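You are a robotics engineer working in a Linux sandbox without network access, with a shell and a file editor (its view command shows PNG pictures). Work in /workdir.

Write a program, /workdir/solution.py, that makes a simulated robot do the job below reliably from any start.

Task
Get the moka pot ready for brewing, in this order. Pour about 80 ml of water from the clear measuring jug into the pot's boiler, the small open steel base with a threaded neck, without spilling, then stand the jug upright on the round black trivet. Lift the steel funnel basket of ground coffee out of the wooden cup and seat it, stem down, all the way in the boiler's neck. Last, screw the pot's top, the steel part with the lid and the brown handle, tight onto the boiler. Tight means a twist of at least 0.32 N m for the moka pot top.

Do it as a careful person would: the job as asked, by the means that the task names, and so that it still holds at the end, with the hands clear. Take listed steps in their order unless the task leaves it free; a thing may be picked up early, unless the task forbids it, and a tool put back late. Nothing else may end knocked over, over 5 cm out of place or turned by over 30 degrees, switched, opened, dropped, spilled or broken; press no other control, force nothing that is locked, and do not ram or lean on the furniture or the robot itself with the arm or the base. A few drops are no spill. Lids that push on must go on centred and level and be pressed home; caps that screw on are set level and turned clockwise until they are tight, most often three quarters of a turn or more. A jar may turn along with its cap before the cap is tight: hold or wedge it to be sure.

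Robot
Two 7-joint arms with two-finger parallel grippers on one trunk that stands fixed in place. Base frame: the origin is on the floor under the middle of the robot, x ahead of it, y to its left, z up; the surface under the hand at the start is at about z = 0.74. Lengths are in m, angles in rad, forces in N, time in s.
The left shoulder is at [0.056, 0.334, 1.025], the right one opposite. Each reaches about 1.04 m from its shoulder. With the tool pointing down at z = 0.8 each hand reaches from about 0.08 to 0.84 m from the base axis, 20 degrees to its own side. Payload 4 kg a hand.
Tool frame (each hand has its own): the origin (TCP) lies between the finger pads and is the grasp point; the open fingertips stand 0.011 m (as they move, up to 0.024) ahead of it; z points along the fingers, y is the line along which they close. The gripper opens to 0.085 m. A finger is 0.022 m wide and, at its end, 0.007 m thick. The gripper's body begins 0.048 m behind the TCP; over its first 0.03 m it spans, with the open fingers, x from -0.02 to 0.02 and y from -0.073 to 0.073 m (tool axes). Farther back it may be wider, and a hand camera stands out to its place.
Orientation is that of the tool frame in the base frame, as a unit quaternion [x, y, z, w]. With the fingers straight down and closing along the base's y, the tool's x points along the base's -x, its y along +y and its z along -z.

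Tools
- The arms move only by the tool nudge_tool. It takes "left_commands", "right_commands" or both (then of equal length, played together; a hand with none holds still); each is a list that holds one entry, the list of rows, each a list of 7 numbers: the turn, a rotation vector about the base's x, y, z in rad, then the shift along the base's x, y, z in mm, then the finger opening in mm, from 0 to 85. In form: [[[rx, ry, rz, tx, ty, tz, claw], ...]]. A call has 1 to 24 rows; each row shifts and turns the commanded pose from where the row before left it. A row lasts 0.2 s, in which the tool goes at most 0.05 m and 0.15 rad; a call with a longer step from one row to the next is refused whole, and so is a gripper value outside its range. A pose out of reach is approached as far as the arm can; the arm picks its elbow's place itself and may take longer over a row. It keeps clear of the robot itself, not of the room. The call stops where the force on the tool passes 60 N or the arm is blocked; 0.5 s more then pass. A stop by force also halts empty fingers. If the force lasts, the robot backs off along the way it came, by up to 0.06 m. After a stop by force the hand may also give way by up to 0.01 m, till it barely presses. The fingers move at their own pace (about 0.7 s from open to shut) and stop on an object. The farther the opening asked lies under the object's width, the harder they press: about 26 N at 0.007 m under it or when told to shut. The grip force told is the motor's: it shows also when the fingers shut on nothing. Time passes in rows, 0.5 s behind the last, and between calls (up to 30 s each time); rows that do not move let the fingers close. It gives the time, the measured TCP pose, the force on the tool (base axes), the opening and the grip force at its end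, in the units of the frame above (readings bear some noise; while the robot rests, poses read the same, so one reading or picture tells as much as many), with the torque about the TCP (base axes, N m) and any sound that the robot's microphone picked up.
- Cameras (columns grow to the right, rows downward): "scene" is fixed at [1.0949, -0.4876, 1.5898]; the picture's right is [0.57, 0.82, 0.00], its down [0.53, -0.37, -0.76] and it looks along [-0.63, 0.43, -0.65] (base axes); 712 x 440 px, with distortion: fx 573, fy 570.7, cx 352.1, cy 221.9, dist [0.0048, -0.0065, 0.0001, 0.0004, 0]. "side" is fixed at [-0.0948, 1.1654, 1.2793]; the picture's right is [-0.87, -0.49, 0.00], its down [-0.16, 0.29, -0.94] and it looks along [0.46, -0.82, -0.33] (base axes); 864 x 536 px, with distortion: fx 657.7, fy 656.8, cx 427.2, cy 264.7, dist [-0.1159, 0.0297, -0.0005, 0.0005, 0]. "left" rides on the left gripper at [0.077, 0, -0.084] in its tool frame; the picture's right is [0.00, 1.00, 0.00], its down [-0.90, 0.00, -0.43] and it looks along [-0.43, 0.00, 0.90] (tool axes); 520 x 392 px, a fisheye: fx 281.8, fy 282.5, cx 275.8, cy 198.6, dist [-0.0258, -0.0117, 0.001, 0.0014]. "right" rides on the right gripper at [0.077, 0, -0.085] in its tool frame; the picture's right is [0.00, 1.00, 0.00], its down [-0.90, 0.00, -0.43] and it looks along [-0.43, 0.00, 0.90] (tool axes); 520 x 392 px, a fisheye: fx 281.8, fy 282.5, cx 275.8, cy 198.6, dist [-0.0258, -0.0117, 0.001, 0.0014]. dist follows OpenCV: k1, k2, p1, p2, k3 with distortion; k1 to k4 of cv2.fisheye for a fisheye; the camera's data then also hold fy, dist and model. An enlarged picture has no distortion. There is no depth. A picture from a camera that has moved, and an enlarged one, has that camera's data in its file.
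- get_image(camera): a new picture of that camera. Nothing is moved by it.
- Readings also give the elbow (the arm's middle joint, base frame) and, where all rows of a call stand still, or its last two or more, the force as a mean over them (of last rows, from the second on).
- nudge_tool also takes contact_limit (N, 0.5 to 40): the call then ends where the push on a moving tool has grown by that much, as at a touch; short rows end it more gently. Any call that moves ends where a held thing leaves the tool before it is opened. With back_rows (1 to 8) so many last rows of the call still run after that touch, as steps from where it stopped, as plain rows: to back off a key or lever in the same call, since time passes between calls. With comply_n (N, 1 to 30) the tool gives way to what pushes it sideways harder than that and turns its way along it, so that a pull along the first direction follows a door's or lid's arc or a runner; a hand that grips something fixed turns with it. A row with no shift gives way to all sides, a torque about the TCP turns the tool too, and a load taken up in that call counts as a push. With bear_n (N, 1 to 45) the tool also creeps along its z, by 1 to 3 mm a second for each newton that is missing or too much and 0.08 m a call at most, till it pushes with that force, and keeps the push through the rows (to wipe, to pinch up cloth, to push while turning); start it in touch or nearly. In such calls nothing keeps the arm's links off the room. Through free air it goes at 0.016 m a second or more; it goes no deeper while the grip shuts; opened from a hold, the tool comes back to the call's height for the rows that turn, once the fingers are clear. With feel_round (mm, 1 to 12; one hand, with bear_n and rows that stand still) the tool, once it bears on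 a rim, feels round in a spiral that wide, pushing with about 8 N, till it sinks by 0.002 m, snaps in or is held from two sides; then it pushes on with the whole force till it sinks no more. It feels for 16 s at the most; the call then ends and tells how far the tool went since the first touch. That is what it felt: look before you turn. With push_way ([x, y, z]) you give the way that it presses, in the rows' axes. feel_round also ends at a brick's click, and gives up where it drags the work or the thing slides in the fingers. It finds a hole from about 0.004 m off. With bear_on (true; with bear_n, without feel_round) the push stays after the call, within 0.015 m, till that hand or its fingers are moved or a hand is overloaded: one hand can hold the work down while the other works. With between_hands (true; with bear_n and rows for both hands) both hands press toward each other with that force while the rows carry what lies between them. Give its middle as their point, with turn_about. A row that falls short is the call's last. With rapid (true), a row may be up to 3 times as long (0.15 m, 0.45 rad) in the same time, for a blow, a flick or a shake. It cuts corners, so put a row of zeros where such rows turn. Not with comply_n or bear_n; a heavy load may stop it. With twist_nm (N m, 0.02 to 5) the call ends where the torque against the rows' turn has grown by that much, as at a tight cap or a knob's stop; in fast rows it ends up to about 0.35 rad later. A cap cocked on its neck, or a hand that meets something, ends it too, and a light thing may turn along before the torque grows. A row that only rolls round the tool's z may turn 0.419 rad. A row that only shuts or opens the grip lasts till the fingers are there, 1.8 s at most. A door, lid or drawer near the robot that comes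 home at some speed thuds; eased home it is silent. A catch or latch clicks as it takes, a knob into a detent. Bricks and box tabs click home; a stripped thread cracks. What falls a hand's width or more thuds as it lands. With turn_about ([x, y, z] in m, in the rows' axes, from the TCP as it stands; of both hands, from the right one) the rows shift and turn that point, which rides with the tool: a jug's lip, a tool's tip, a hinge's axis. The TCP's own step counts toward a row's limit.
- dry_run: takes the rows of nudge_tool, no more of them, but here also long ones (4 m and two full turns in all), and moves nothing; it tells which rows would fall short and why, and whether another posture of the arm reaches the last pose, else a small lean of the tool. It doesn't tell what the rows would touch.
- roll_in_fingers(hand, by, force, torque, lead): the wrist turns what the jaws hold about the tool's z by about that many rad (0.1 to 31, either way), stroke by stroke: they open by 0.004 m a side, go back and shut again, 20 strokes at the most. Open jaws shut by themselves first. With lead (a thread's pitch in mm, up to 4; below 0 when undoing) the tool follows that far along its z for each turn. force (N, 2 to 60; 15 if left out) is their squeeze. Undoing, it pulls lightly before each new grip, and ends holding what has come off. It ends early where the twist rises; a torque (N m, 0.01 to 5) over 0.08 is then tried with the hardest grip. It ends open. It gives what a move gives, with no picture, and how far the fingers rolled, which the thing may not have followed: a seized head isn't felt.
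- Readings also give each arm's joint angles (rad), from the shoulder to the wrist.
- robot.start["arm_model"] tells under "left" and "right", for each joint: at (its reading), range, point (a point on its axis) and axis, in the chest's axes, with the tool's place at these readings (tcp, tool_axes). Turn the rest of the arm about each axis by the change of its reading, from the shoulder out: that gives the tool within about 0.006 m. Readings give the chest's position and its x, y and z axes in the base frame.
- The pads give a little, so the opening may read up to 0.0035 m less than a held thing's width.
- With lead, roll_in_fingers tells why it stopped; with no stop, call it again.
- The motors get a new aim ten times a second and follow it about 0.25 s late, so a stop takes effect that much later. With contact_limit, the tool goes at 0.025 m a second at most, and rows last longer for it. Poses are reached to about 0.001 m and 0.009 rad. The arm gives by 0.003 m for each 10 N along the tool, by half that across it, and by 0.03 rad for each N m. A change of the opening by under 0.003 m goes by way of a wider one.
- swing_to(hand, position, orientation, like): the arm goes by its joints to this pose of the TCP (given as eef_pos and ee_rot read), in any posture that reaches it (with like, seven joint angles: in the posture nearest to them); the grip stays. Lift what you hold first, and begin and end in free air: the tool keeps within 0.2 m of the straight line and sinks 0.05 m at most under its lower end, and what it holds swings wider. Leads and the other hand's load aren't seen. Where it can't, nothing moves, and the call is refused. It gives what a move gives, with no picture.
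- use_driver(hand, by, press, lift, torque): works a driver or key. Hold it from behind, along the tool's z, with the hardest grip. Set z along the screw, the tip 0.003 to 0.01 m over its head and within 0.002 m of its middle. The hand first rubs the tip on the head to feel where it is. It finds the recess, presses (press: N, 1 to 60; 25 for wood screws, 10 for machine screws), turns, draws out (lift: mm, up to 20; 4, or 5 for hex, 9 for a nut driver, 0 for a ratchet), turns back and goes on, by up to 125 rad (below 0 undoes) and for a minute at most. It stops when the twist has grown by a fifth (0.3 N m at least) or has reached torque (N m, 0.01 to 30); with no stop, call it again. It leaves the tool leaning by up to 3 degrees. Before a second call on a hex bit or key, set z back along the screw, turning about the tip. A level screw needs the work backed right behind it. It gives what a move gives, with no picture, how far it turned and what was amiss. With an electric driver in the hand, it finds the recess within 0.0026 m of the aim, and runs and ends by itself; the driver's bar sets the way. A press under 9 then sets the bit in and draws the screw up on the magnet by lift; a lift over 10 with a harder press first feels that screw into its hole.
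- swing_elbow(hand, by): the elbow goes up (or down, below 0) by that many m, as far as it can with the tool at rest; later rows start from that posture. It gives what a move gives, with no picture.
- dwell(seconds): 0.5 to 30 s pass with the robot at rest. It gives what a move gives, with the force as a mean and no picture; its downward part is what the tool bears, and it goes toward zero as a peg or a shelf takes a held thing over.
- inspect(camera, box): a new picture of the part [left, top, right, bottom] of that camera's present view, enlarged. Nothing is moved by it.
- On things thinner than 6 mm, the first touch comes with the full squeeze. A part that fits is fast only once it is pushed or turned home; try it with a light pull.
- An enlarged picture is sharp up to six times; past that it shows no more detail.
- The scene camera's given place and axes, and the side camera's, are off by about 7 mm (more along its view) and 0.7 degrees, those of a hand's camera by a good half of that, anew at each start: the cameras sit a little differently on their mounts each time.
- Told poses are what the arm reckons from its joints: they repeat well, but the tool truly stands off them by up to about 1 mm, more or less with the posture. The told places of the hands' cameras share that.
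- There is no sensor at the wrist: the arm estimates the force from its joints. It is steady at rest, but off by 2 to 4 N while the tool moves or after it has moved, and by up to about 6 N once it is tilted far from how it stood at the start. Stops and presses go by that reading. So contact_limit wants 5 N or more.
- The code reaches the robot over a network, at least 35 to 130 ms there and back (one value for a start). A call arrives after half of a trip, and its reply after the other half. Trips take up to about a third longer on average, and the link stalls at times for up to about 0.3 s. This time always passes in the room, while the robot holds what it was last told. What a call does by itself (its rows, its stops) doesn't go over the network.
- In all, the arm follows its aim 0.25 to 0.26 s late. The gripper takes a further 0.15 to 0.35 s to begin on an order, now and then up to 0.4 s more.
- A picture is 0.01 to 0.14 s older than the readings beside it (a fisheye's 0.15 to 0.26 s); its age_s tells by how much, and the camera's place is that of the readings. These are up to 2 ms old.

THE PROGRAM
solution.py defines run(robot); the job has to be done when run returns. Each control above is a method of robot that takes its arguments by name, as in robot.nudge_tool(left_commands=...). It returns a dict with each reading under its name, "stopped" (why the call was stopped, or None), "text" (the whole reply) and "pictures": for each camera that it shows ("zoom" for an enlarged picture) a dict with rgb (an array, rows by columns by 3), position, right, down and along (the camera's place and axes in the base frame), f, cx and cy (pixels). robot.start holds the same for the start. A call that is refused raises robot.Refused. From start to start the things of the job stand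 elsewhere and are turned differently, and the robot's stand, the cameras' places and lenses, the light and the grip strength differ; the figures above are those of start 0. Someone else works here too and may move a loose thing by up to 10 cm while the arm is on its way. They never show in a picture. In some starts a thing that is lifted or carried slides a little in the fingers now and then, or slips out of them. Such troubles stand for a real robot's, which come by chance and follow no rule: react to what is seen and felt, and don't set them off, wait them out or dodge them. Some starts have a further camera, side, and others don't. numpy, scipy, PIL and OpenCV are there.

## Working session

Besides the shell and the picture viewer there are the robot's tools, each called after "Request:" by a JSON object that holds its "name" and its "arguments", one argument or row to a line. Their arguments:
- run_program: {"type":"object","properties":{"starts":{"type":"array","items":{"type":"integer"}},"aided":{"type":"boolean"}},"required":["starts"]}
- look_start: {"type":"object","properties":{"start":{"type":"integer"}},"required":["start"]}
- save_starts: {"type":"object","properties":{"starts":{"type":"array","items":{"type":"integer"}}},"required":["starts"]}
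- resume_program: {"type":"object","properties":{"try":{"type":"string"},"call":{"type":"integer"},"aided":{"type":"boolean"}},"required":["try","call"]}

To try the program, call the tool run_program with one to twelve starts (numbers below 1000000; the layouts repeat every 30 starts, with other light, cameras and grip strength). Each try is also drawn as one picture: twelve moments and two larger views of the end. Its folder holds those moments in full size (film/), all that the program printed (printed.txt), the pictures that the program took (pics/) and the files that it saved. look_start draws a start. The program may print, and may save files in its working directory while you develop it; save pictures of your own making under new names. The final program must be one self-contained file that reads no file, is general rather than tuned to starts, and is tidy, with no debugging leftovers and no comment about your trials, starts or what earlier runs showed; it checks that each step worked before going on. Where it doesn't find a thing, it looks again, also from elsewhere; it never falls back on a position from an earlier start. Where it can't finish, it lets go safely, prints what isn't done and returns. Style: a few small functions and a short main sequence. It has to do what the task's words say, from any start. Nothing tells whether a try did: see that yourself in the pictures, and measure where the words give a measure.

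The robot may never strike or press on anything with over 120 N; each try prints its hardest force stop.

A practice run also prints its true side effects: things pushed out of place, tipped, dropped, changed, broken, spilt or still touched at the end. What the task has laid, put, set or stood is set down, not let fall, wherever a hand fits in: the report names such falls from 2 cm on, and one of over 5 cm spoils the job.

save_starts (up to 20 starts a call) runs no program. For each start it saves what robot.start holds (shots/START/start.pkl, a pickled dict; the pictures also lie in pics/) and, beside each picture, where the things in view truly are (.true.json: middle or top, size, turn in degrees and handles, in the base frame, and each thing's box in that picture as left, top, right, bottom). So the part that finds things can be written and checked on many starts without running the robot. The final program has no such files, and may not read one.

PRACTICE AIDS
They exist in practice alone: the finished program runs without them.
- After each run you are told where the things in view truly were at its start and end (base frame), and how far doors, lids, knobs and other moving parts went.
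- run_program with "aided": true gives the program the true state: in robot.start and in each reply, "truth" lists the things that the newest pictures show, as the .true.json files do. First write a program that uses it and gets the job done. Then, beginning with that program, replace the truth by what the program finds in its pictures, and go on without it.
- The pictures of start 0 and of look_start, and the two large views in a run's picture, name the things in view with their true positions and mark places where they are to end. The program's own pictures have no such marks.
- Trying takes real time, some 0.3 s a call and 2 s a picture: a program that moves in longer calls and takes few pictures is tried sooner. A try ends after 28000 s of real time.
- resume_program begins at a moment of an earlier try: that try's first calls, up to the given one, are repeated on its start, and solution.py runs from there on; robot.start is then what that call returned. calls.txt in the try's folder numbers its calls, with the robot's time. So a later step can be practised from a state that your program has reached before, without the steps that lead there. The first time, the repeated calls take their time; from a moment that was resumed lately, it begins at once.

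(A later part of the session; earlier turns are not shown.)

```bash
cd /workdir; cat src/c_arm.py src/d_find.py
```

```text
# ---------------------------------------------------------------- arms

UPPER_ARM, FOREARM, HAND = 0.421, 0.314, 0.31
INWARD, WRIST_RANGES, WRIST_SPAN = 1.65, (3.05, 2.04, 3.05), (0.26, 0.725)
CRUISE, SWING_FLOOR = 1.02, 0.975
PINCH_WIDTHS = {"jug": 0.0216, "funnel": 2 * FLANGE_RADII[1], "top": 2 * LID_RADIUS}
BALLS = {                                    # what moves, covered by balls: x, y, z, radius in its own frame
    "hand": [[0, -0.04, 0.005, 0.015], [0, 0.04, 0.005, 0.015], [0, -0.045, -0.04, 0.025], [0, 0.045, -0.04, 0.025],
             [-0.01, 0, -0.1, 0.05], [0.08, 0, -0.1, 0.025], [0, 0, -0.2, 0.05], [0, 0, -0.31, 0.06]],
    "jug": [[0, 0, 0.05, 0.058], [0, 0, 0.11, 0.061], [0.055, 0, 0.135, 0.02], [0.03, 0, 0.016, 0.028],
            [-0.088, 0, 0.05, 0.014], [-0.088, 0, 0.125, 0.014]],
    "funnel": [[0, 0, -0.01, 0.03], [0, 0, -0.05, 0.008]],
    "top": [[0, 0, -0.015, 0.046], [0, 0, -0.068, 0.038], [0.062, 0, -0.03, 0.028]],
}
TRUNK = [[0, 0, 2, 0.06], [0.06, 0.33, 1.2, 0.08], [0.06, -0.33, 1.2, 0.08]]      # x, y, top, radius


class Arm:
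    def __init__(self, robot, side):
        self.robot, self.side = robot, side
        self.sign = 1 if side == "right" else -1
        self.shoulder = np.array([0.056, -0.334 * self.sign, 1.025])
        self.opening, self.mount, self.failed = 85.0, Pose(), []
        self.wrist_flipped = False                   # whether slanting poses are to be taken with the wrist bent back
        self.holding, self.held = None, Pose()       # the name of what it holds, and that thing's pose in the tool
        self.read(robot.start)
        self.lens = View(robot.start["pictures"][side], self.pose)

    def read(self, reply):
        def get(name):
            return np.array(reply[f"{self.side}_{name}"], float)
        self.pose = Pose(get("eef_pos"), Rotation.from_quat(get("ee_rot")).as_matrix())
        self.force, self.torque, self.elbow = get("wrist_force"), get("ft_torque"), get("elbow")
        self.width, self.roll = float(get("grip_width")), self.sign * get("joint angles")[6]

    def call(self, tool, **arguments):
        reply = getattr(self.robot, tool)(**arguments)
        if self.side + "_eef_pos" in reply:
            self.read(reply)
        return reply

    def commands(self, rows):
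        return {self.side + "_commands": [[[*map(float, row), self.opening] for row in rows]]}

    def send(self, rows, **limits):
        """Play rows of turn and shift; returns why they were stopped, or None."""
        for first in range(0, len(rows), 24):
            stopped = self.call("nudge_tool", **self.commands(rows[first:first + 24]), **limits)["stopped"]
            if stopped:
                return stopped

    def move(self, *poses, step=0.04, turn=0.13, **limits):
        """Go through the poses and settle; returns why the move was stopped, or None."""
        return self.send(rows_through([self.pose, *poses], step, turn) + [np.zeros(6)], **limits)

    def go(self, *poses, **pace):
        """A move that has to arrive."""
        stopped = self.move(*poses, **pace)
        if not stopped and apart(self.pose, poses[-1]) > 0.003:
            stopped = self.move(poses[-1], **pace)
        if stopped or apart(self.pose, poses[-1]) > 0.01:
            self.give_up(poses[-1], stopped or "out of reach")

    def give_up(self, goal, why):
        self.failed.append(goal)
        raise Setback(f"the {self.side} hand does not get where it should ({why})")

    def has_failed(self, goal):
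        return any(apart(goal, other) < 0.06 for other in self.failed)

    def route(self, goal, floor, bow=0.0):
        """Poses that cross over toward the goal at the floor height, as far as the reach allows, bowed to the left."""
        def raised(pose):
            higher = [pose + UP * lift for lift in np.arange(floor - pose.p[2], 0, -0.01)]
            return next((high for high in higher if self.strain(high) < max(0.95, self.strain(pose))), pose)
        start, end = raised(self.pose), raised(goal)
        (lean0, twist0), (lean1, twist1) = lean_and_twist(start), lean_and_twist(end)
        upright = max(norm(lean0), norm(lean1)) < deg(35)
        about = upright * (self.plane(end) + self.roll_at(end) - self.plane(start) - self.roll)
        turn, shift = about + wrap(twist1 - twist0 - about), end.p - start.p
        return [Pose(start.p + shift * u + 4 * u * (1 - u) * bow * np.cross(UP, shift),
                     pointing(twist0 + turn * u) @ spin(lean0 + (lean1 - lean0) * u)) for u in np.linspace(0, 1, 13)]

    def fly(self, goal, floor=CRUISE, bow=0.0, **pace):
        """Rise to the floor height, cross over, and come down to the goal."""
        way = self.route(goal, floor, bow)[::2]
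        if not self.holding and min(way[0].p[2], way[-1].p[2]) > SWING_FLOOR and self.swing(way[0], way[-1]):
            return self.go(goal, **pace) if apart(self.pose, goal) > 0.003 else None
        trial = self.commands(rows_through([self.pose, *way, goal], 1, 1))
        if not self.has_failed(goal) and "fall short" in self.call("dry_run", **trial)["text"]:
            self.give_up(goal, "the way is out of reach")
        self.go(*way, goal, **pace)
        sunk = self.shoulder[2] + UPPER_ARM * math.cos(self.posture(goal)[1]) - self.elbow[2]
        if sunk > 0.02:
            self.call("swing_elbow", hand=self.side, by=float(min(sunk, 0.3)))

    def swing(self, start, end):
        """Cross by the joints, which leaves the elbow up; says whether the robot would."""
        if apart(self.pose, start) > 0.003:
            self.move(start)
        like = self.posture(end) * np.resize([self.sign, 1], 7)
        try:
            self.call("swing_to", hand=self.side, position=end.p.tolist(), like=like.tolist(),
                      orientation=Rotation.from_matrix(end.R).as_quat().tolist())
        except self.robot.Refused:
            return False
        return True

    def rest(self):
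        """Go out of the way, to where the camera overlooks this side of the table."""
        self.fly(Pose([0.36, -0.6 * self.sign, 1.18], pointing(deg(20) * self.sign, deg(22))), floor=1.15)

    def grip(self, millimetres):
        self.opening = float(millimetres)
        self.send([np.zeros(6)])

    def shut_on(self, name, pose):
        self.grip(0)
        self.holding, self.held = name, self.pose.inverse() @ pose
        self.held.p[1] = 0
        self.check_grip()

    def has_grip(self):
        return abs(self.width - PINCH_WIDTHS[self.holding]) < 0.006

    def check_grip(self):
        if not self.has_grip():
            raise Setback(f"the {self.holding} is not in the fingers")

    def let_go(self, opening, *retreat):
        self.grip(opening)
        self.holding = None
        self.move(*retreat, step=0.015)

    def load(self):
        """The pose of the held thing."""
        return self.pose @ self.held

    def placing(self, pose):
        """The tool pose that gives the held thing this pose."""
        return pose @ self.held.inverse()

    def look(self, target=None, size=None):
        """The hand camera's whole view, or an enlarged one of a ball round the target."""
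        if target is None:
            return View(self.call("get_image", camera=self.side)["pictures"][self.side], self.pose, self.mount)
        own, corner = self.pose.inverse() @ target, np.array(self.lens.layers.shape[1::-1]) - 1
        half = np.clip(self.lens.picture["f"] * size / norm(own - EYE), 20, corner.min() / 2)
        middle = np.clip(self.lens.pixels(self.lens.tool @ own), half, corner - half)
        reply = self.call("inspect", camera=self.side, box=[int(edge) for edge in (*middle - half, *middle + half)])
        return View(reply["pictures"]["zoom"], self.pose, self.mount)

    def plane(self, pose):
        return bearing(wrist(pose) - self.shoulder)

    def posture(self, pose):
        """The joint angles, counted as the right arm's are, that give a tool pose with the elbow up."""
        span = wrist(pose) - self.shoulder
        elbow = math.acos(np.clip((span @ span - UPPER_ARM ** 2 - FOREARM ** 2) / (2 * UPPER_ARM * FOREARM), -1, 1))
        shoulder = (math.acos(span[2] / norm(span))
                    - math.atan2(FOREARM * math.sin(elbow), UPPER_ARM + FOREARM * math.cos(elbow)))
        hand = tipped(bearing(span), shoulder + elbow).T @ pose.R
        rough = wrap(lean_and_twist(pose)[1] - bearing(span))
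        if self.wrist_flipped and pose.R[2, 2] > -0.8:
            side, rough = -1, 0
        else:
            side = math.copysign(1, math.cos(bearing(hand[2]) - rough))
        return np.array([bearing(span), shoulder, 0, elbow, -bearing(side * hand[:, 2]),
                         side * math.acos(np.clip(hand[2, 2], -1, 1)), rough + wrap(bearing(side * hand[2]) - rough)])

    def roll_at(self, pose):
        return self.posture(pose)[6]

    def strain(self, pose):
        """How near a tool pose comes to the arm's limits, with the elbow up: 1 is at them."""
        joints, span = self.posture(pose), norm(wrist(pose) - self.shoulder)
        return max(self.sign * joints[0] / INWARD, *np.abs(joints[4:]) / WRIST_RANGES,
                   abs(2 * span - sum(WRIST_SPAN)) / np.ptp(WRIST_SPAN))

    def burden(self, poses, pillars=()):
        """A cost of tool poses for nearing the arm's limits or bringing the hand near the pillars."""
        strain = max(map(self.strain, poses))
        return (0.2 * strain + (max(0, strain - 0.75) / 0.2) ** 2 + 1.5 * any(map(self.has_failed, poses))
                + crowding(poses, BALLS["hand"], [*pillars, *TRUNK]))


def wrist(pose):
    return pose.p - HAND * pose.R[:, 2]


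def apart(one, other):
    """The distance of two poses, a radian counting as 0.2 m."""
    return max(norm(one.p - other.p), 0.2 * Rotation.from_matrix(one.R.T @ other.R).magnitude())


def rows_through(poses, step, turn):
    rows = []
    for last, pose in zip(poses, poses[1:]):
        shift, rotation = pose.p - last.p, Rotation.from_matrix(pose.R @ last.R.T).as_rotvec()
        count = max(1, math.ceil(max(norm(shift) / step, norm(rotation) / turn)))
        rows += [np.r_[rotation, shift * 1000] / count] * count
    return rows


def lean_and_twist(pose):
    """A tool pose as its lean from straight down (a rotation vector in its own axes) and its azimuth."""
    axis = np.cross(-UP, pose.R[:, 2])
    lean = axis / (norm(axis) + 1e-12) * math.atan2(norm(axis), -pose.R[2, 2])
    return lean @ pose.R, bearing(spin(-lean) @ pose.R[:, 0])


def crowding(poses, balls, pillars, total=max):
    """A cost for balls (x, y, z, radius), carried by the poses, that come near pillars (x, y, top, radius)."""
    if not len(pillars):
        return 0.0
    balls, pillars = np.array(balls), np.array(pillars)
    offsets = np.array([pose @ balls[:, :3] for pose in poses])[:, :, None] - pillars[:, :3]
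    beside = np.maximum(norm(offsets[..., :2], axis=-1) - pillars[:, 3], 0)
    gaps = (np.hypot(beside, np.maximum(offsets[..., 2], 0)) - balls[:, 3:]).min(axis=(1, 2))
    return total((np.maximum(0, 0.03 - gaps) / 0.015) ** 2)


def viewpoint(target, distance, R, sight=GAZE):
    """The tool pose with axes R from which the camera has the target along the given line of sight."""
    return Pose.putting(EYE + distance * np.asarray(sight), target, R)


# ---------------------------------------------------------------- finding things

def settle_jug(view, pose):
    pose, _ = fit([view], partial(match_rim, spout=0), pose, [0.008, 0.008, 0.006, 0, 0, 0])
    pose, _ = fit([view], match_rim, pose, [0.002, 0.002, 0.002, 0, 0, math.pi], lever=0.07)
    return fit([view], match_rim, pose, [0.002, 0.002, 0.002, 0, 0, 0.05], 0.001, 0.07)


def settle_top(view, pose):
    return fit([view], match_top_handle, pose, [0, 0, 0, 0, 0, math.pi])[0], rate(
        [view], match_top, pose, np.zeros((1, 6)), 0.001)[0]


def settle_funnel(view, pose, sunk=0.0):
    rough, _ = fit([view], match_funnel, pose, [0.006, 0.006, sunk, 0.3, 0.3, 0], 0.003, 0.02)
    return fit([view], match_funnel, rough, [0.002, 0.002, sunk / 3, 0.1, 0.1, 0], 0.001, 0.02)


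# match, height of the thing's origin, radius of a picture of it, least score in a wide and in a near view, finer fit
Kind = namedtuple("Kind", "match height size hint enough settle", defaults=[None])
KINDS = {
    "jug": Kind(match_jug, TABLE, 0.1, 0.22, 0.36, settle_jug),
    "boiler": Kind(match_boiler, TABLE + BOILER_HEIGHT, 0.05, 0.3, 0.45),
    "trivet": Kind(match_trivet, TABLE + TRIVET_HEIGHT, 0.1, 0.42, 0.5),
    "funnel": Kind(match_funnel, TABLE + 0.088, 0.055, 0.18, 0.5, settle_funnel),
    "top": Kind(match_top, TABLE + LID_HEIGHT, 0.085, 0.39, 0.55, settle_top),
    "jar": Kind(match_jar, TABLE + 0.131, 0.07, 0.6, 0.55),
}
PILLARS = {                                  # x, y, top, radius in each thing's frame
    "jug": [[0, 0, JUG_HEIGHT, 0.061], [0.05, 0, JUG_HEIGHT, 0.023], [-0.085, 0, 0.14, 0.017]],
    "boiler": [[0, 0, 0, 0.04]], "funnel": [[0, 0, 0.008, 0.048]], "jar": [[0, 0, 0, 0.05]],
    "top": [[0, 0, 0.032, 0.045], [0.06, 0, 0, 0.02]], "trivet": [[0, 0, 0, TRIVET_RADIUS]],
}
STATIONS = [                                 # hand, camera's x and y, the fingers' lean
    ("right", 0.33, -0.28, 22), ("left", 0.33, 0.26, 22), ("left", 0.62, 0.16, 32), ("right", 0.52, -0.2, 25),
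    ("right", 0.3, -0.48, 15), ("left", 0.32, 0.46, 15), ("left", 0.4, 0.06, 15), ("right", 0.68, -0.05, 32)]


class Bench:
    """The two arms, and where the things were last seen."""

    def __init__(self, robot):
        self.robot, self.left, self.right = robot, Arm(robot, "left"), Arm(robot, "right")
        self.places, self.kinds, self.lost = {}, dict(KINDS), {"jug", "boiler", "trivet", "funnel", "top"}
        self.vain_searches = 0
        self.doubted = np.zeros(3)                       # the place that a last look did not bear out
        self.poured_to = deg(52)                         # the jug's tilt up to which nothing more runs out
        self.screwer, self.turned = None, 0.0            # the hand that screws the top on, and how far it has
        self.twists = []                                 # the twist that it has felt on the way

    def pillars(self, *but):
        return [[*self.places[name] @ part[:3], part[3]] for name, parts in PILLARS.items()
                if name in self.places and name not in but for part in parts]

    def confirm(self, arm, name, place):
        """Fit the thing in an enlarged picture of the place; says whether it is there."""
        kind = self.kinds[name]
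        view = arm.look(place + UP * JUG_HEIGHT * (name == "jug"), kind.size)
        pose, score = fit([view], kind.match, Pose(place), [0.02, 0.02, 0, 0, 0, 0])
        if kind.settle:
            pose, score = kind.settle(view, pose)
        if score < kind.enough or abs(pose.p[2] - place[2]) > 0.015:
            return False
        self.places[name] = pose
        self.lost.discard(name)
        return True

    def scan(self, arm, view, name, middle, reach):
        """Try the likeliest spots of a wide view, within the reach (x, y) of the middle."""
        kind = self.kinds[name]
        offsets = lattice(np.r_[np.array(reach) / 0.004, np.zeros(4)].round(), [0.004] * 6)
        base = Pose(at_height(middle, kind.height))
        scores = rate([view], kind.match, base, offsets, 0.003)
        for _ in range(3):
            best = offsets[scores.argmax()]
            if scores.max() > kind.hint and self.confirm(arm, name, base @ best[:3]):
                return True
            scores[norm(offsets - best, axis=1) < 0.04] = -1
        return False

    def survey(self):
        """Look over the table with the free hands, from one station after another, till nothing is missing."""
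        for side, x, y, lean in STATIONS:
            arm = getattr(self, side)
            if self.lost and not arm.holding:
                arm.fly(Pose.putting(EYE, [x, y, 1.3], pointing(0, deg(lean))), floor=1.15)
                view = arm.look()
                for name in sorted(self.lost):
                    self.scan(arm, view, name, [x + 0.13, y], [0.24, 0.4])
        for arm in (self.left, self.right):
            if not arm.holding:
                arm.rest()
        self.vain_searches = self.vain_searches + 1 if self.lost else 0
        if self.lost:
            raise Setback("could not find the " + " or the ".join(sorted(self.lost)))

    def refind(self, arm, name):
        """Find a thing where it was or near there; returns how far it has moved."""
        before = self.places[name].p
        last = at_height(before, self.kinds[name].height)
        if not (self.confirm(arm, name, last) or self.scan(arm, arm.look(), name, last, [0.14, 0.14])):
            self.lost.add(name)
            raise Setback(f"lost sight of the {name}")
        return norm(self.places[name].p - before)

    def bring(self, arm, goal, short=0.0):
        """Take an empty hand to the goal high up, a loaded one to it or short of it by a low way that is clear."""
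        if not arm.holding:
            return arm.fly(goal)
        pillars, low = [*self.pillars(arm.holding), *TRUNK], min(arm.pose.p[2], goal.p[2])

        def cost(choice):
            way = arm.route(goal, *choice)
            loads, places = [pose @ arm.held for pose in way], [pose.p for pose in (arm.pose, *way, goal)]
            return (arm.burden(way) + crowding(way, BALLS["hand"], pillars, sum)
                    + crowding(loads, BALLS[arm.holding], pillars, sum) + 12 * choice[0]
                    + 3 * norm(np.diff(places, axis=0), axis=1).sum() + 30 * max(0, *(NEAR_EDGE - load.p[0] for load in loads)))
        choice = min(((low + lift, bow) for lift in (0, 0.025, 0.05, 0.08, 0.12, 0.17, 0.23)
                      for bow in (0, -0.12, 0.12, -0.25, 0.25, -0.45, 0.45)), key=cost)
        if not short:
            return arm.fly(goal, *choice, step=0.024, turn=0.08)
        stops = [pose for pose in arm.route(goal, *choice) if norm((pose.p - goal.p)[:2]) > short]
        if stops:
            self.bring(arm, stops[-1])

    def close_in(self, arm, name, plan):
        """Go to the lookout that the plan gives for the thing's place, till the thing is seen to have stayed."""
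        for _ in range(4):
            self.bring(arm, plan(self.places[name]))
            if self.refind(arm, name) < 0.02:
                return self.places[name]
        raise Setback(f"the {name} keeps moving")

    def make_sure(self, arm, name):
        """A last look, past whatever is in the way by now, that the thing is still where it was."""
        kind, place = self.kinds[name], self.places[name]
        seen, score = fit([arm.look(place.p, kind.size)], kind.match, place, [0.012, 0.012, 0, 0, 0, 0])
        if (score < 0.25 or norm(seen.p - place.p) > 0.008) and norm(self.doubted - place.p) > 0.005:
            self.doubted = place.p
            raise Setback(f"the {name} seems to have been moved")

    def note(self, name, pose, looks_like=None):
        """Keep where a thing has been put, and what it looks like there."""
        self.places[name] = pose
        self.kinds[name] = (looks_like or self.kinds[name])._replace(height=pose.p[2])

    def true_up_camera(self, arm):
        """Find how the hand's camera really sits by looking at the boiler from all round."""
        views, necks = [], []
        for twist, distance, aside in ((-100, 0.27, 20), (-60, 0.42, 0), (0, 0.27, -20), (60, 0.42, -20),
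                                       (100, 0.27, 20), (40, 0.3, 0)):
            neck = self.places["boiler"].p
            sight = spin([deg(aside), 0, 0]) @ spin([0, deg(8), 0]) @ GAZE
            facing = pointing(bearing(neck - arm.shoulder) + deg(twist), deg(20))
            leans = [deg(lean) * heading(deg(way)) for lean in (0, 12, 24) for way in range(0, 360, 45)]
            arm.fly(min((viewpoint(neck, distance, spin(lean) @ facing, sight) for lean in leans),
                        key=lambda pose: arm.burden([pose], self.pillars())), floor=0.98)
            view = arm.look(neck, 0.05)
            pose, score = fit([view], match_neck, Pose(neck), [0.016, 0.016, 0.004, 0, 0, 0])
            if score > 0.4:
                views, necks = views + [view], necks + [pose.p]
            elif self.refind(arm, "boiler") > 0.02:
                raise Setback("the boiler has moved")
        mount, miss = true_mount(views, necks) if len(views) > 4 else (None, math.inf)
        if miss > 0.002:
            raise Setback(f"the {arm.side} camera's views of the boiler do not agree")
        arm.mount = mount
        self.refind(arm, "boiler")
        arm.rest()
```

```bash
cd /workdir; cat src/e_jug.py
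```

```text
# ---------------------------------------------------------------- the jug

LIP, TOE = np.array([0.0725, 0, JUG_HEIGHT]), np.array([0.0525, 0, 0])
FROM_BEHIND = Pose([-0.096, 0, 0.108], pointing(0, deg(75)))        # the tool in the jug's frame
FROM_ABOVE = [Pose([-0.089, 0, 0.125], pointing(0, deg(-15))), Pose([-0.089, 0, 0.125], pointing(math.pi, deg(15)))]
CARRY_TILT = deg(45)    # tipped so, the jug hangs almost under the pinch on its handle and hardly twists it
WANTED_ML, ML_PER_RADIAN, BOILER_FLOOR = 80.0, 1100.0, 0.0045


def rocked(jug, tilt):
    """The upright jug, tipped forward over the front of its foot."""
    return Pose.putting(TOE, jug @ TOE, jug.R @ tipped(0, tilt))


def hovering(arm, jug, hold=FROM_BEHIND):
    """The jug just above where it stands, tipped as near to the carrying tilt as the arm's reach allows."""
    poses = [rocked(jug, CARRY_TILT - deg(less)) + 0.025 * UP for less in (0, 5, 10, 15)]
    return min(poses, key=lambda pose: max(0.8, arm.strain(pose @ hold)))


def carry_over(bench, jug, short=0.0):
    arm = bench.right
    bench.bring(arm, arm.placing(hovering(arm, jug, arm.held.inverse())), short)


def pick_burden(bench, jug):
    """The cost of taking the jug from behind, or of leaving it, where it stands so."""
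    hover, pillars = hovering(bench.right, jug), bench.pillars("jug", "trivet")
    hand = [jug @ (FROM_BEHIND + [-0.06, 0, 0]), jug @ FROM_BEHIND, hover @ FROM_BEHIND]
    return (bench.right.burden(hand, pillars) + crowding([jug, hover], BALLS["jug"], pillars)
            + CARRY_TILT - hover.tilt() + 5 * max(0, -jug.R[:, 0] @ heading(deg(70))))


def plan_turn(bench, jug):
    """The tool poses that slide the jug round by its handle till it can be taken from behind."""
    arm, pillars, facing, plans = bench.right, bench.pillars("jug"), bearing(jug.R[:, 0]), []
    goals = [(azimuth, shift) for azimuth in np.radians(np.arange(20, 130, 10)) for shift in nearby(0.05)]
    costs = [pick_burden(bench, Pose(jug.p + shift, tipped(azimuth))) + 6 * norm(shift) for azimuth, shift in goals]
    for index in np.argsort(costs)[:12]:
        azimuth, shift = goals[index]
        short = wrap(azimuth - facing)
        for angle in (short, short - math.copysign(math.tau, short)):
            jugs = [Pose(jug.p + shift * min(1, 2 * u), tipped(facing + angle * u)) for u in np.linspace(0, 1, 17)]
            for hold in FROM_ABOVE:
                hand = [pose @ hold for pose in jugs]
                jump = np.abs(np.diff([arm.roll_at(pose) for pose in hand])).max()
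                plans.append((costs[index] + arm.burden(hand, pillars) + 0.1 * abs(angle) + 100 * (jump > 1)
                              + crowding(jugs[2:], BALLS["jug"], pillars), hand))
    return min(plans, key=lambda plan: plan[0])[1]


def turn_jug(bench):
    arm = bench.right

    def lookout(jug):
        twist = lean_and_twist(plan_turn(bench, jug)[0])[1]
        return min((viewpoint(jug @ (JUG_HEIGHT * UP), 0.27, pointing(twist, deg(lean))) for lean in (5, 15, 25)),
                   key=arm.strain)
    jug = bench.close_in(arm, "jug", lookout)
    hand = plan_turn(bench, jug)
    arm.fly(hand[0] + UP * 0.06, floor=0.97)
    arm.go(hand[0], step=0.005, contact_limit=12)
    arm.shut_on("jug", jug)
    arm.move(*hand, step=0.012, turn=0.1)
    bench.places["jug"] = arm.load().upright(at_height(arm.load().p, jug.p[2]))
    arm.let_go(50, arm.pose + UP * 0.07)


def see_held_jug(arm, watcher=None):
    """Note how the jug lies in the fingers; a second camera in front of it makes that exact."""
    arm.check_grip()
    jug, pinch, near = arm.load(), arm.held.inverse().p, [0.002, 0.002, 0.002, 0, 0.3, 0]
    views = [arm.look(jug @ (JUG_HEIGHT * UP), 0.09)]
    seen, score = fit(views, match_held_rim, jug, near, lever=0.1, pivot=pinch, drag=10)
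    if score < 0.45:
        seen, _ = fit(views, match_held_rim, jug, [0.015, 0, 0.045, 0, 0.35, 0], lever=0.1, pivot=pinch, drag=5)
        seen, score = fit(views, match_held_rim, seen, near, lever=0.1, pivot=pinch, drag=10)
    if score < 0.3:
        raise Setback("cannot make out the jug in the hand")
    if watcher:
        view = watcher.look(seen @ (JUG_HEIGHT * UP), 0.09)
        seen, _ = fit([view], match_rim, seen, [0.012, 0.006, 0, 0, 0, 0], drag=10)
    if max(norm(seen @ LIP - jug @ LIP), apart(seen, jug) / 2) > (0.004 if watcher else 0.007):
        arm.held = arm.pose.inverse() @ seen
    if norm(arm.held.inverse().p - FROM_BEHIND.p) > 0.018 or apart(arm.held.inverse(), FROM_BEHIND) > 0.09:
        raise Setback("the jug has slid far in the fingers")


def take_jug(bench):
    arm = bench.right
    arm.opening = 50.0
    if pick_burden(bench, bench.places["jug"]) > 0.7:
        turn_jug(bench)
    jug = bench.close_in(arm, "jug", lambda jug: jug @ Pose([-0.1, 0, 0.24], pointing(0, deg(55))))
    if pick_burden(bench, jug) > 2:
        raise Setback("the jug's handle is out of reach")
    arm.go(jug @ (FROM_BEHIND + [-0.05, 0, 0.07]), step=0.025)
    arm.go(jug @ (FROM_BEHIND + [-0.04, 0, 0]), jug @ FROM_BEHIND, step=0.005, contact_limit=12)
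    arm.shut_on("jug", arm.pose @ FROM_BEHIND.inverse())
    hover = hovering(arm, jug)
    rocking = [rocked(jug, tilt) for tilt in np.linspace(0, hover.tilt(), 10)]
    arm.go(*map(arm.placing, [*rocking, hover]), step=0.01, turn=0.05)
    see_held_jug(arm)


def set_jug_down(bench, jug):
    """Rock the jug upright on the front of its foot, which also undoes a sag in the fingers, and leave it backward."""
    arm, hold = bench.right, bench.right.held.inverse()
    sag = FROM_BEHIND.tilt() - hold.tilt()
    arc = [Pose(rocked(jug, tilt) @ hold.p, rocked(jug, max(tilt, sag)).R @ hold.R)
           for tilt in np.linspace(CARRY_TILT, 0, 10)]

    def follow(poses, lift):
        nearest = np.argmin([norm((pose.p - arm.pose.p)[:2]) for pose in poses])
        arm.move(*[pose + UP * lift for pose in poses[nearest:]], step=0.006, turn=0.045, contact_limit=20)
        return apart(arm.pose, poses[-1] + UP * lift) < 0.008
    upright = any(follow(arc, lift) for lift in (0.003, 0.018, 0.035))
    if not (upright and arm.move(arc[-1] + UP * -0.02, step=0.002, contact_limit=10)):
        follow(arc[::-1], 0.035)
        raise Setback("the jug does not come to stand")
    arm.move(arm.pose + UP * 0.002)
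    bench.note("jug", jug)
    back = arm.pose + -0.05 * jug.R[:, 0]
    arm.let_go(50, back, back + UP * 0.08)


def park_jug(bench, arm):
    """Stand the jug on a free spot of the table near where it is."""
    here = arm.load().upright(at_height(arm.load().p, TABLE))

    def cost(jug):
        return (pick_burden(bench, jug) + crowding([jug], BALLS["jug"], bench.pillars("jug"))
                + 6 * norm(jug.p - here.p) + 100 * max(0, NEAR_EDGE - jug.p[0]))
    jug = min((here + shift for shift in nearby(0.06, 0.12, 0.18)), key=cost)
    carry_over(bench, jug)
    set_jug_down(bench, jug)


def pouring(neck, azimuth, tilt):
    """The jug with its lip low over the boiler's mouth and its foot clear of the table."""
    R = tipped(azimuth, tilt)
    height = max(neck[2] + 0.014, TABLE + 0.022 + (R @ (LIP - TOE))[2])
    return Pose.putting(LIP, at_height(neck - 0.007 * heading(azimuth), height), R)


def waiting(neck, azimuth):
    """The jug a little short of the boiler, before the pour and after it."""
    return pouring(neck, azimuth, CARRY_TILT) + (0.003 * UP - 0.07 * heading(azimuth))


def plan_pour(bench):
    """Which way the spout is to face, and from where the left hand is to watch the boiler fill."""
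    arm, neck, pillars = bench.right, bench.places["boiler"].p, bench.pillars("jug", "boiler")

    def pour_cost(azimuth):
        jugs = [waiting(neck, azimuth), *(pouring(neck, azimuth, deg(tilt)) for tilt in (45, 58, 70))]
        return (arm.burden([arm.placing(jug) for jug in jugs], pillars) + crowding(jugs, BALLS["jug"], pillars)
                + (azimuth - deg(90)) ** 2 + 30 * max(0, NEAR_EDGE - jugs[0].p[0]))
    azimuth = min(np.radians(np.arange(40, 150, 5)), key=pour_cost)
    watches = [(turn, viewpoint(neck, distance, pointing(azimuth + math.pi + turn, deg(38) + DROOP)))
               for turn in np.radians(np.arange(-70, 71, 10)) for distance in (0.3, 0.38)]
    return azimuth, min(watches, key=lambda watch: bench.left.burden([watch[1]], pillars) + 0.3 * watch[0] ** 2)[1]


def bring_jug(bench):
    """Carry the jug up to the boiler, the left hand watching; returns the way that the spout faces."""
    left, right = bench.left, bench.right
    for _ in range(4):
        bench.close_in(left, "boiler", lambda neck: plan_pour(bench)[1])
        azimuth = plan_pour(bench)[0]
        bench.bring(right, right.placing(waiting(bench.places["boiler"].p, azimuth)))
        see_held_jug(right)
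        if bench.refind(left, "boiler") < 0.015:
            return azimuth
    raise Setback("the boiler keeps moving")


def millilitres(arm, neck):
    """The water in the boiler, as the arm's camera sees it."""
    view = arm.look(neck, 0.045)
    seen, score = fit([view], match_neck, Pose(neck), [0.004, 0.004, 0, 0, 0, 0], 0.001)
    if score < 0.3 or norm(seen.p - neck) > 0.005:
        raise Setback("the boiler has moved")
    return max(0.0, water_level(view, seen.p) - BOILER_FLOOR) * math.pi * WATER_RADIUS ** 2 * 1e6


def trickle(bench, azimuth, water):
    """Tip the jug a little further whenever the flow ebbs, and back once the boiler nears the wanted level."""
    left, right, neck = bench.left, bench.right, bench.places["boiler"].p

    def tip(*tilts, step=0.012, turn=0.05):
        return right.move(*[right.placing(pouring(neck, azimuth, tilt)) for tilt in tilts], step=step, turn=turn)

    def tip_and_watch(*tilts):
        """Returns the tilt that the jug has come to, after making up for a slide in the fingers."""
        if tilts[-1] > deg(72) or tip(*tilts):
            raise Setback("the pour does not go as it should")
        see_held_jug(right, left)
        tilt = min(tilts[-1], right.load().tilt())
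        if apart(right.load(), pouring(neck, azimuth, tilt)) > 0.003:
            tip(tilt)
        return tilt
    tilt, rise = deg(50), 0.0
    try:
        tilt = tip_and_watch(CARRY_TILT, tilt)
        while water + 0.5 * np.clip(rise, 0, 12) < WANTED_ML - 2:
            if rise < 3:
                further = np.clip(0.8 * (WANTED_ML - water) / ML_PER_RADIAN, deg(0.5), deg(1.5))
                tilt = tip_and_watch(max(tilt + further, min(tilt + deg(4), bench.poured_to)))
            else:
                right.call("dwell", seconds=0.5)
            before, water = water, millilitres(left, neck)
            rise = water - before
    finally:
        bench.poured_to = max(bench.poured_to, tilt - deg(2))
        tip(*np.linspace(tilt - deg(6), CARRY_TILT, 3))
        right.move(right.placing(waiting(neck, azimuth)), step=0.015)


def pour_water(bench):
    if not bench.right.holding:
        take_jug(bench)
    azimuth, neck = bring_jug(bench), bench.places["boiler"].p
    water = millilitres(bench.left, neck)
    if water < WANTED_ML - 9:
        trickle(bench, azimuth, water)
        water = millilitres(bench.left, neck)
    if water < WANTED_ML - 9:
        raise Setback("the boiler holds too little water")
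    print(f"The boiler holds about {water:.0f} ml of water" + (", which is too much." if water > WANTED_ML + 15 else "."))


def plan_stand(bench):
    """How the jug is to stand on the trivet: within the arm's reach, and clear of the work at the boiler."""
    trivet, neck = bench.places["trivet"].p, bench.places["boiler"].p
    jugs = [Pose(trivet + shift * heading(bearing(trivet - neck)), tipped(azimuth))
            for azimuth in np.radians(np.arange(-20, 160, 5)) for shift in (0, 0.012)]
    return min(jugs, key=lambda jug: pick_burden(bench, jug) + 20 * norm(jug.p - trivet)
               + crowding([jug], BALLS["jug"], [[*neck[:2], 1.0, 0.08]]))


def stand_jug(bench):
    left, right = bench.left, bench.right
    left.rest()
    if not right.holding:
        take_jug(bench)
    if norm(right.load().p - bench.places["trivet"].p) < 0.14:
        bench.bring(right, right.placing(waiting(bench.places["boiler"].p, plan_pour(bench)[0])))
    see_held_jug(right)
    carry_over(bench, plan_stand(bench), short=0.13)
    bench.refind(left, "trivet")
    jug = plan_stand(bench)
    carry_over(bench, jug)
    see_held_jug(right)
    set_jug_down(bench, jug)
    right.go(jug @ Pose([-0.11, 0, 0.24], pointing(0, deg(58))))
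    if bench.refind(right, "jug") > 0.025:
        raise Setback("the jug does not stand in the middle of the trivet")
```

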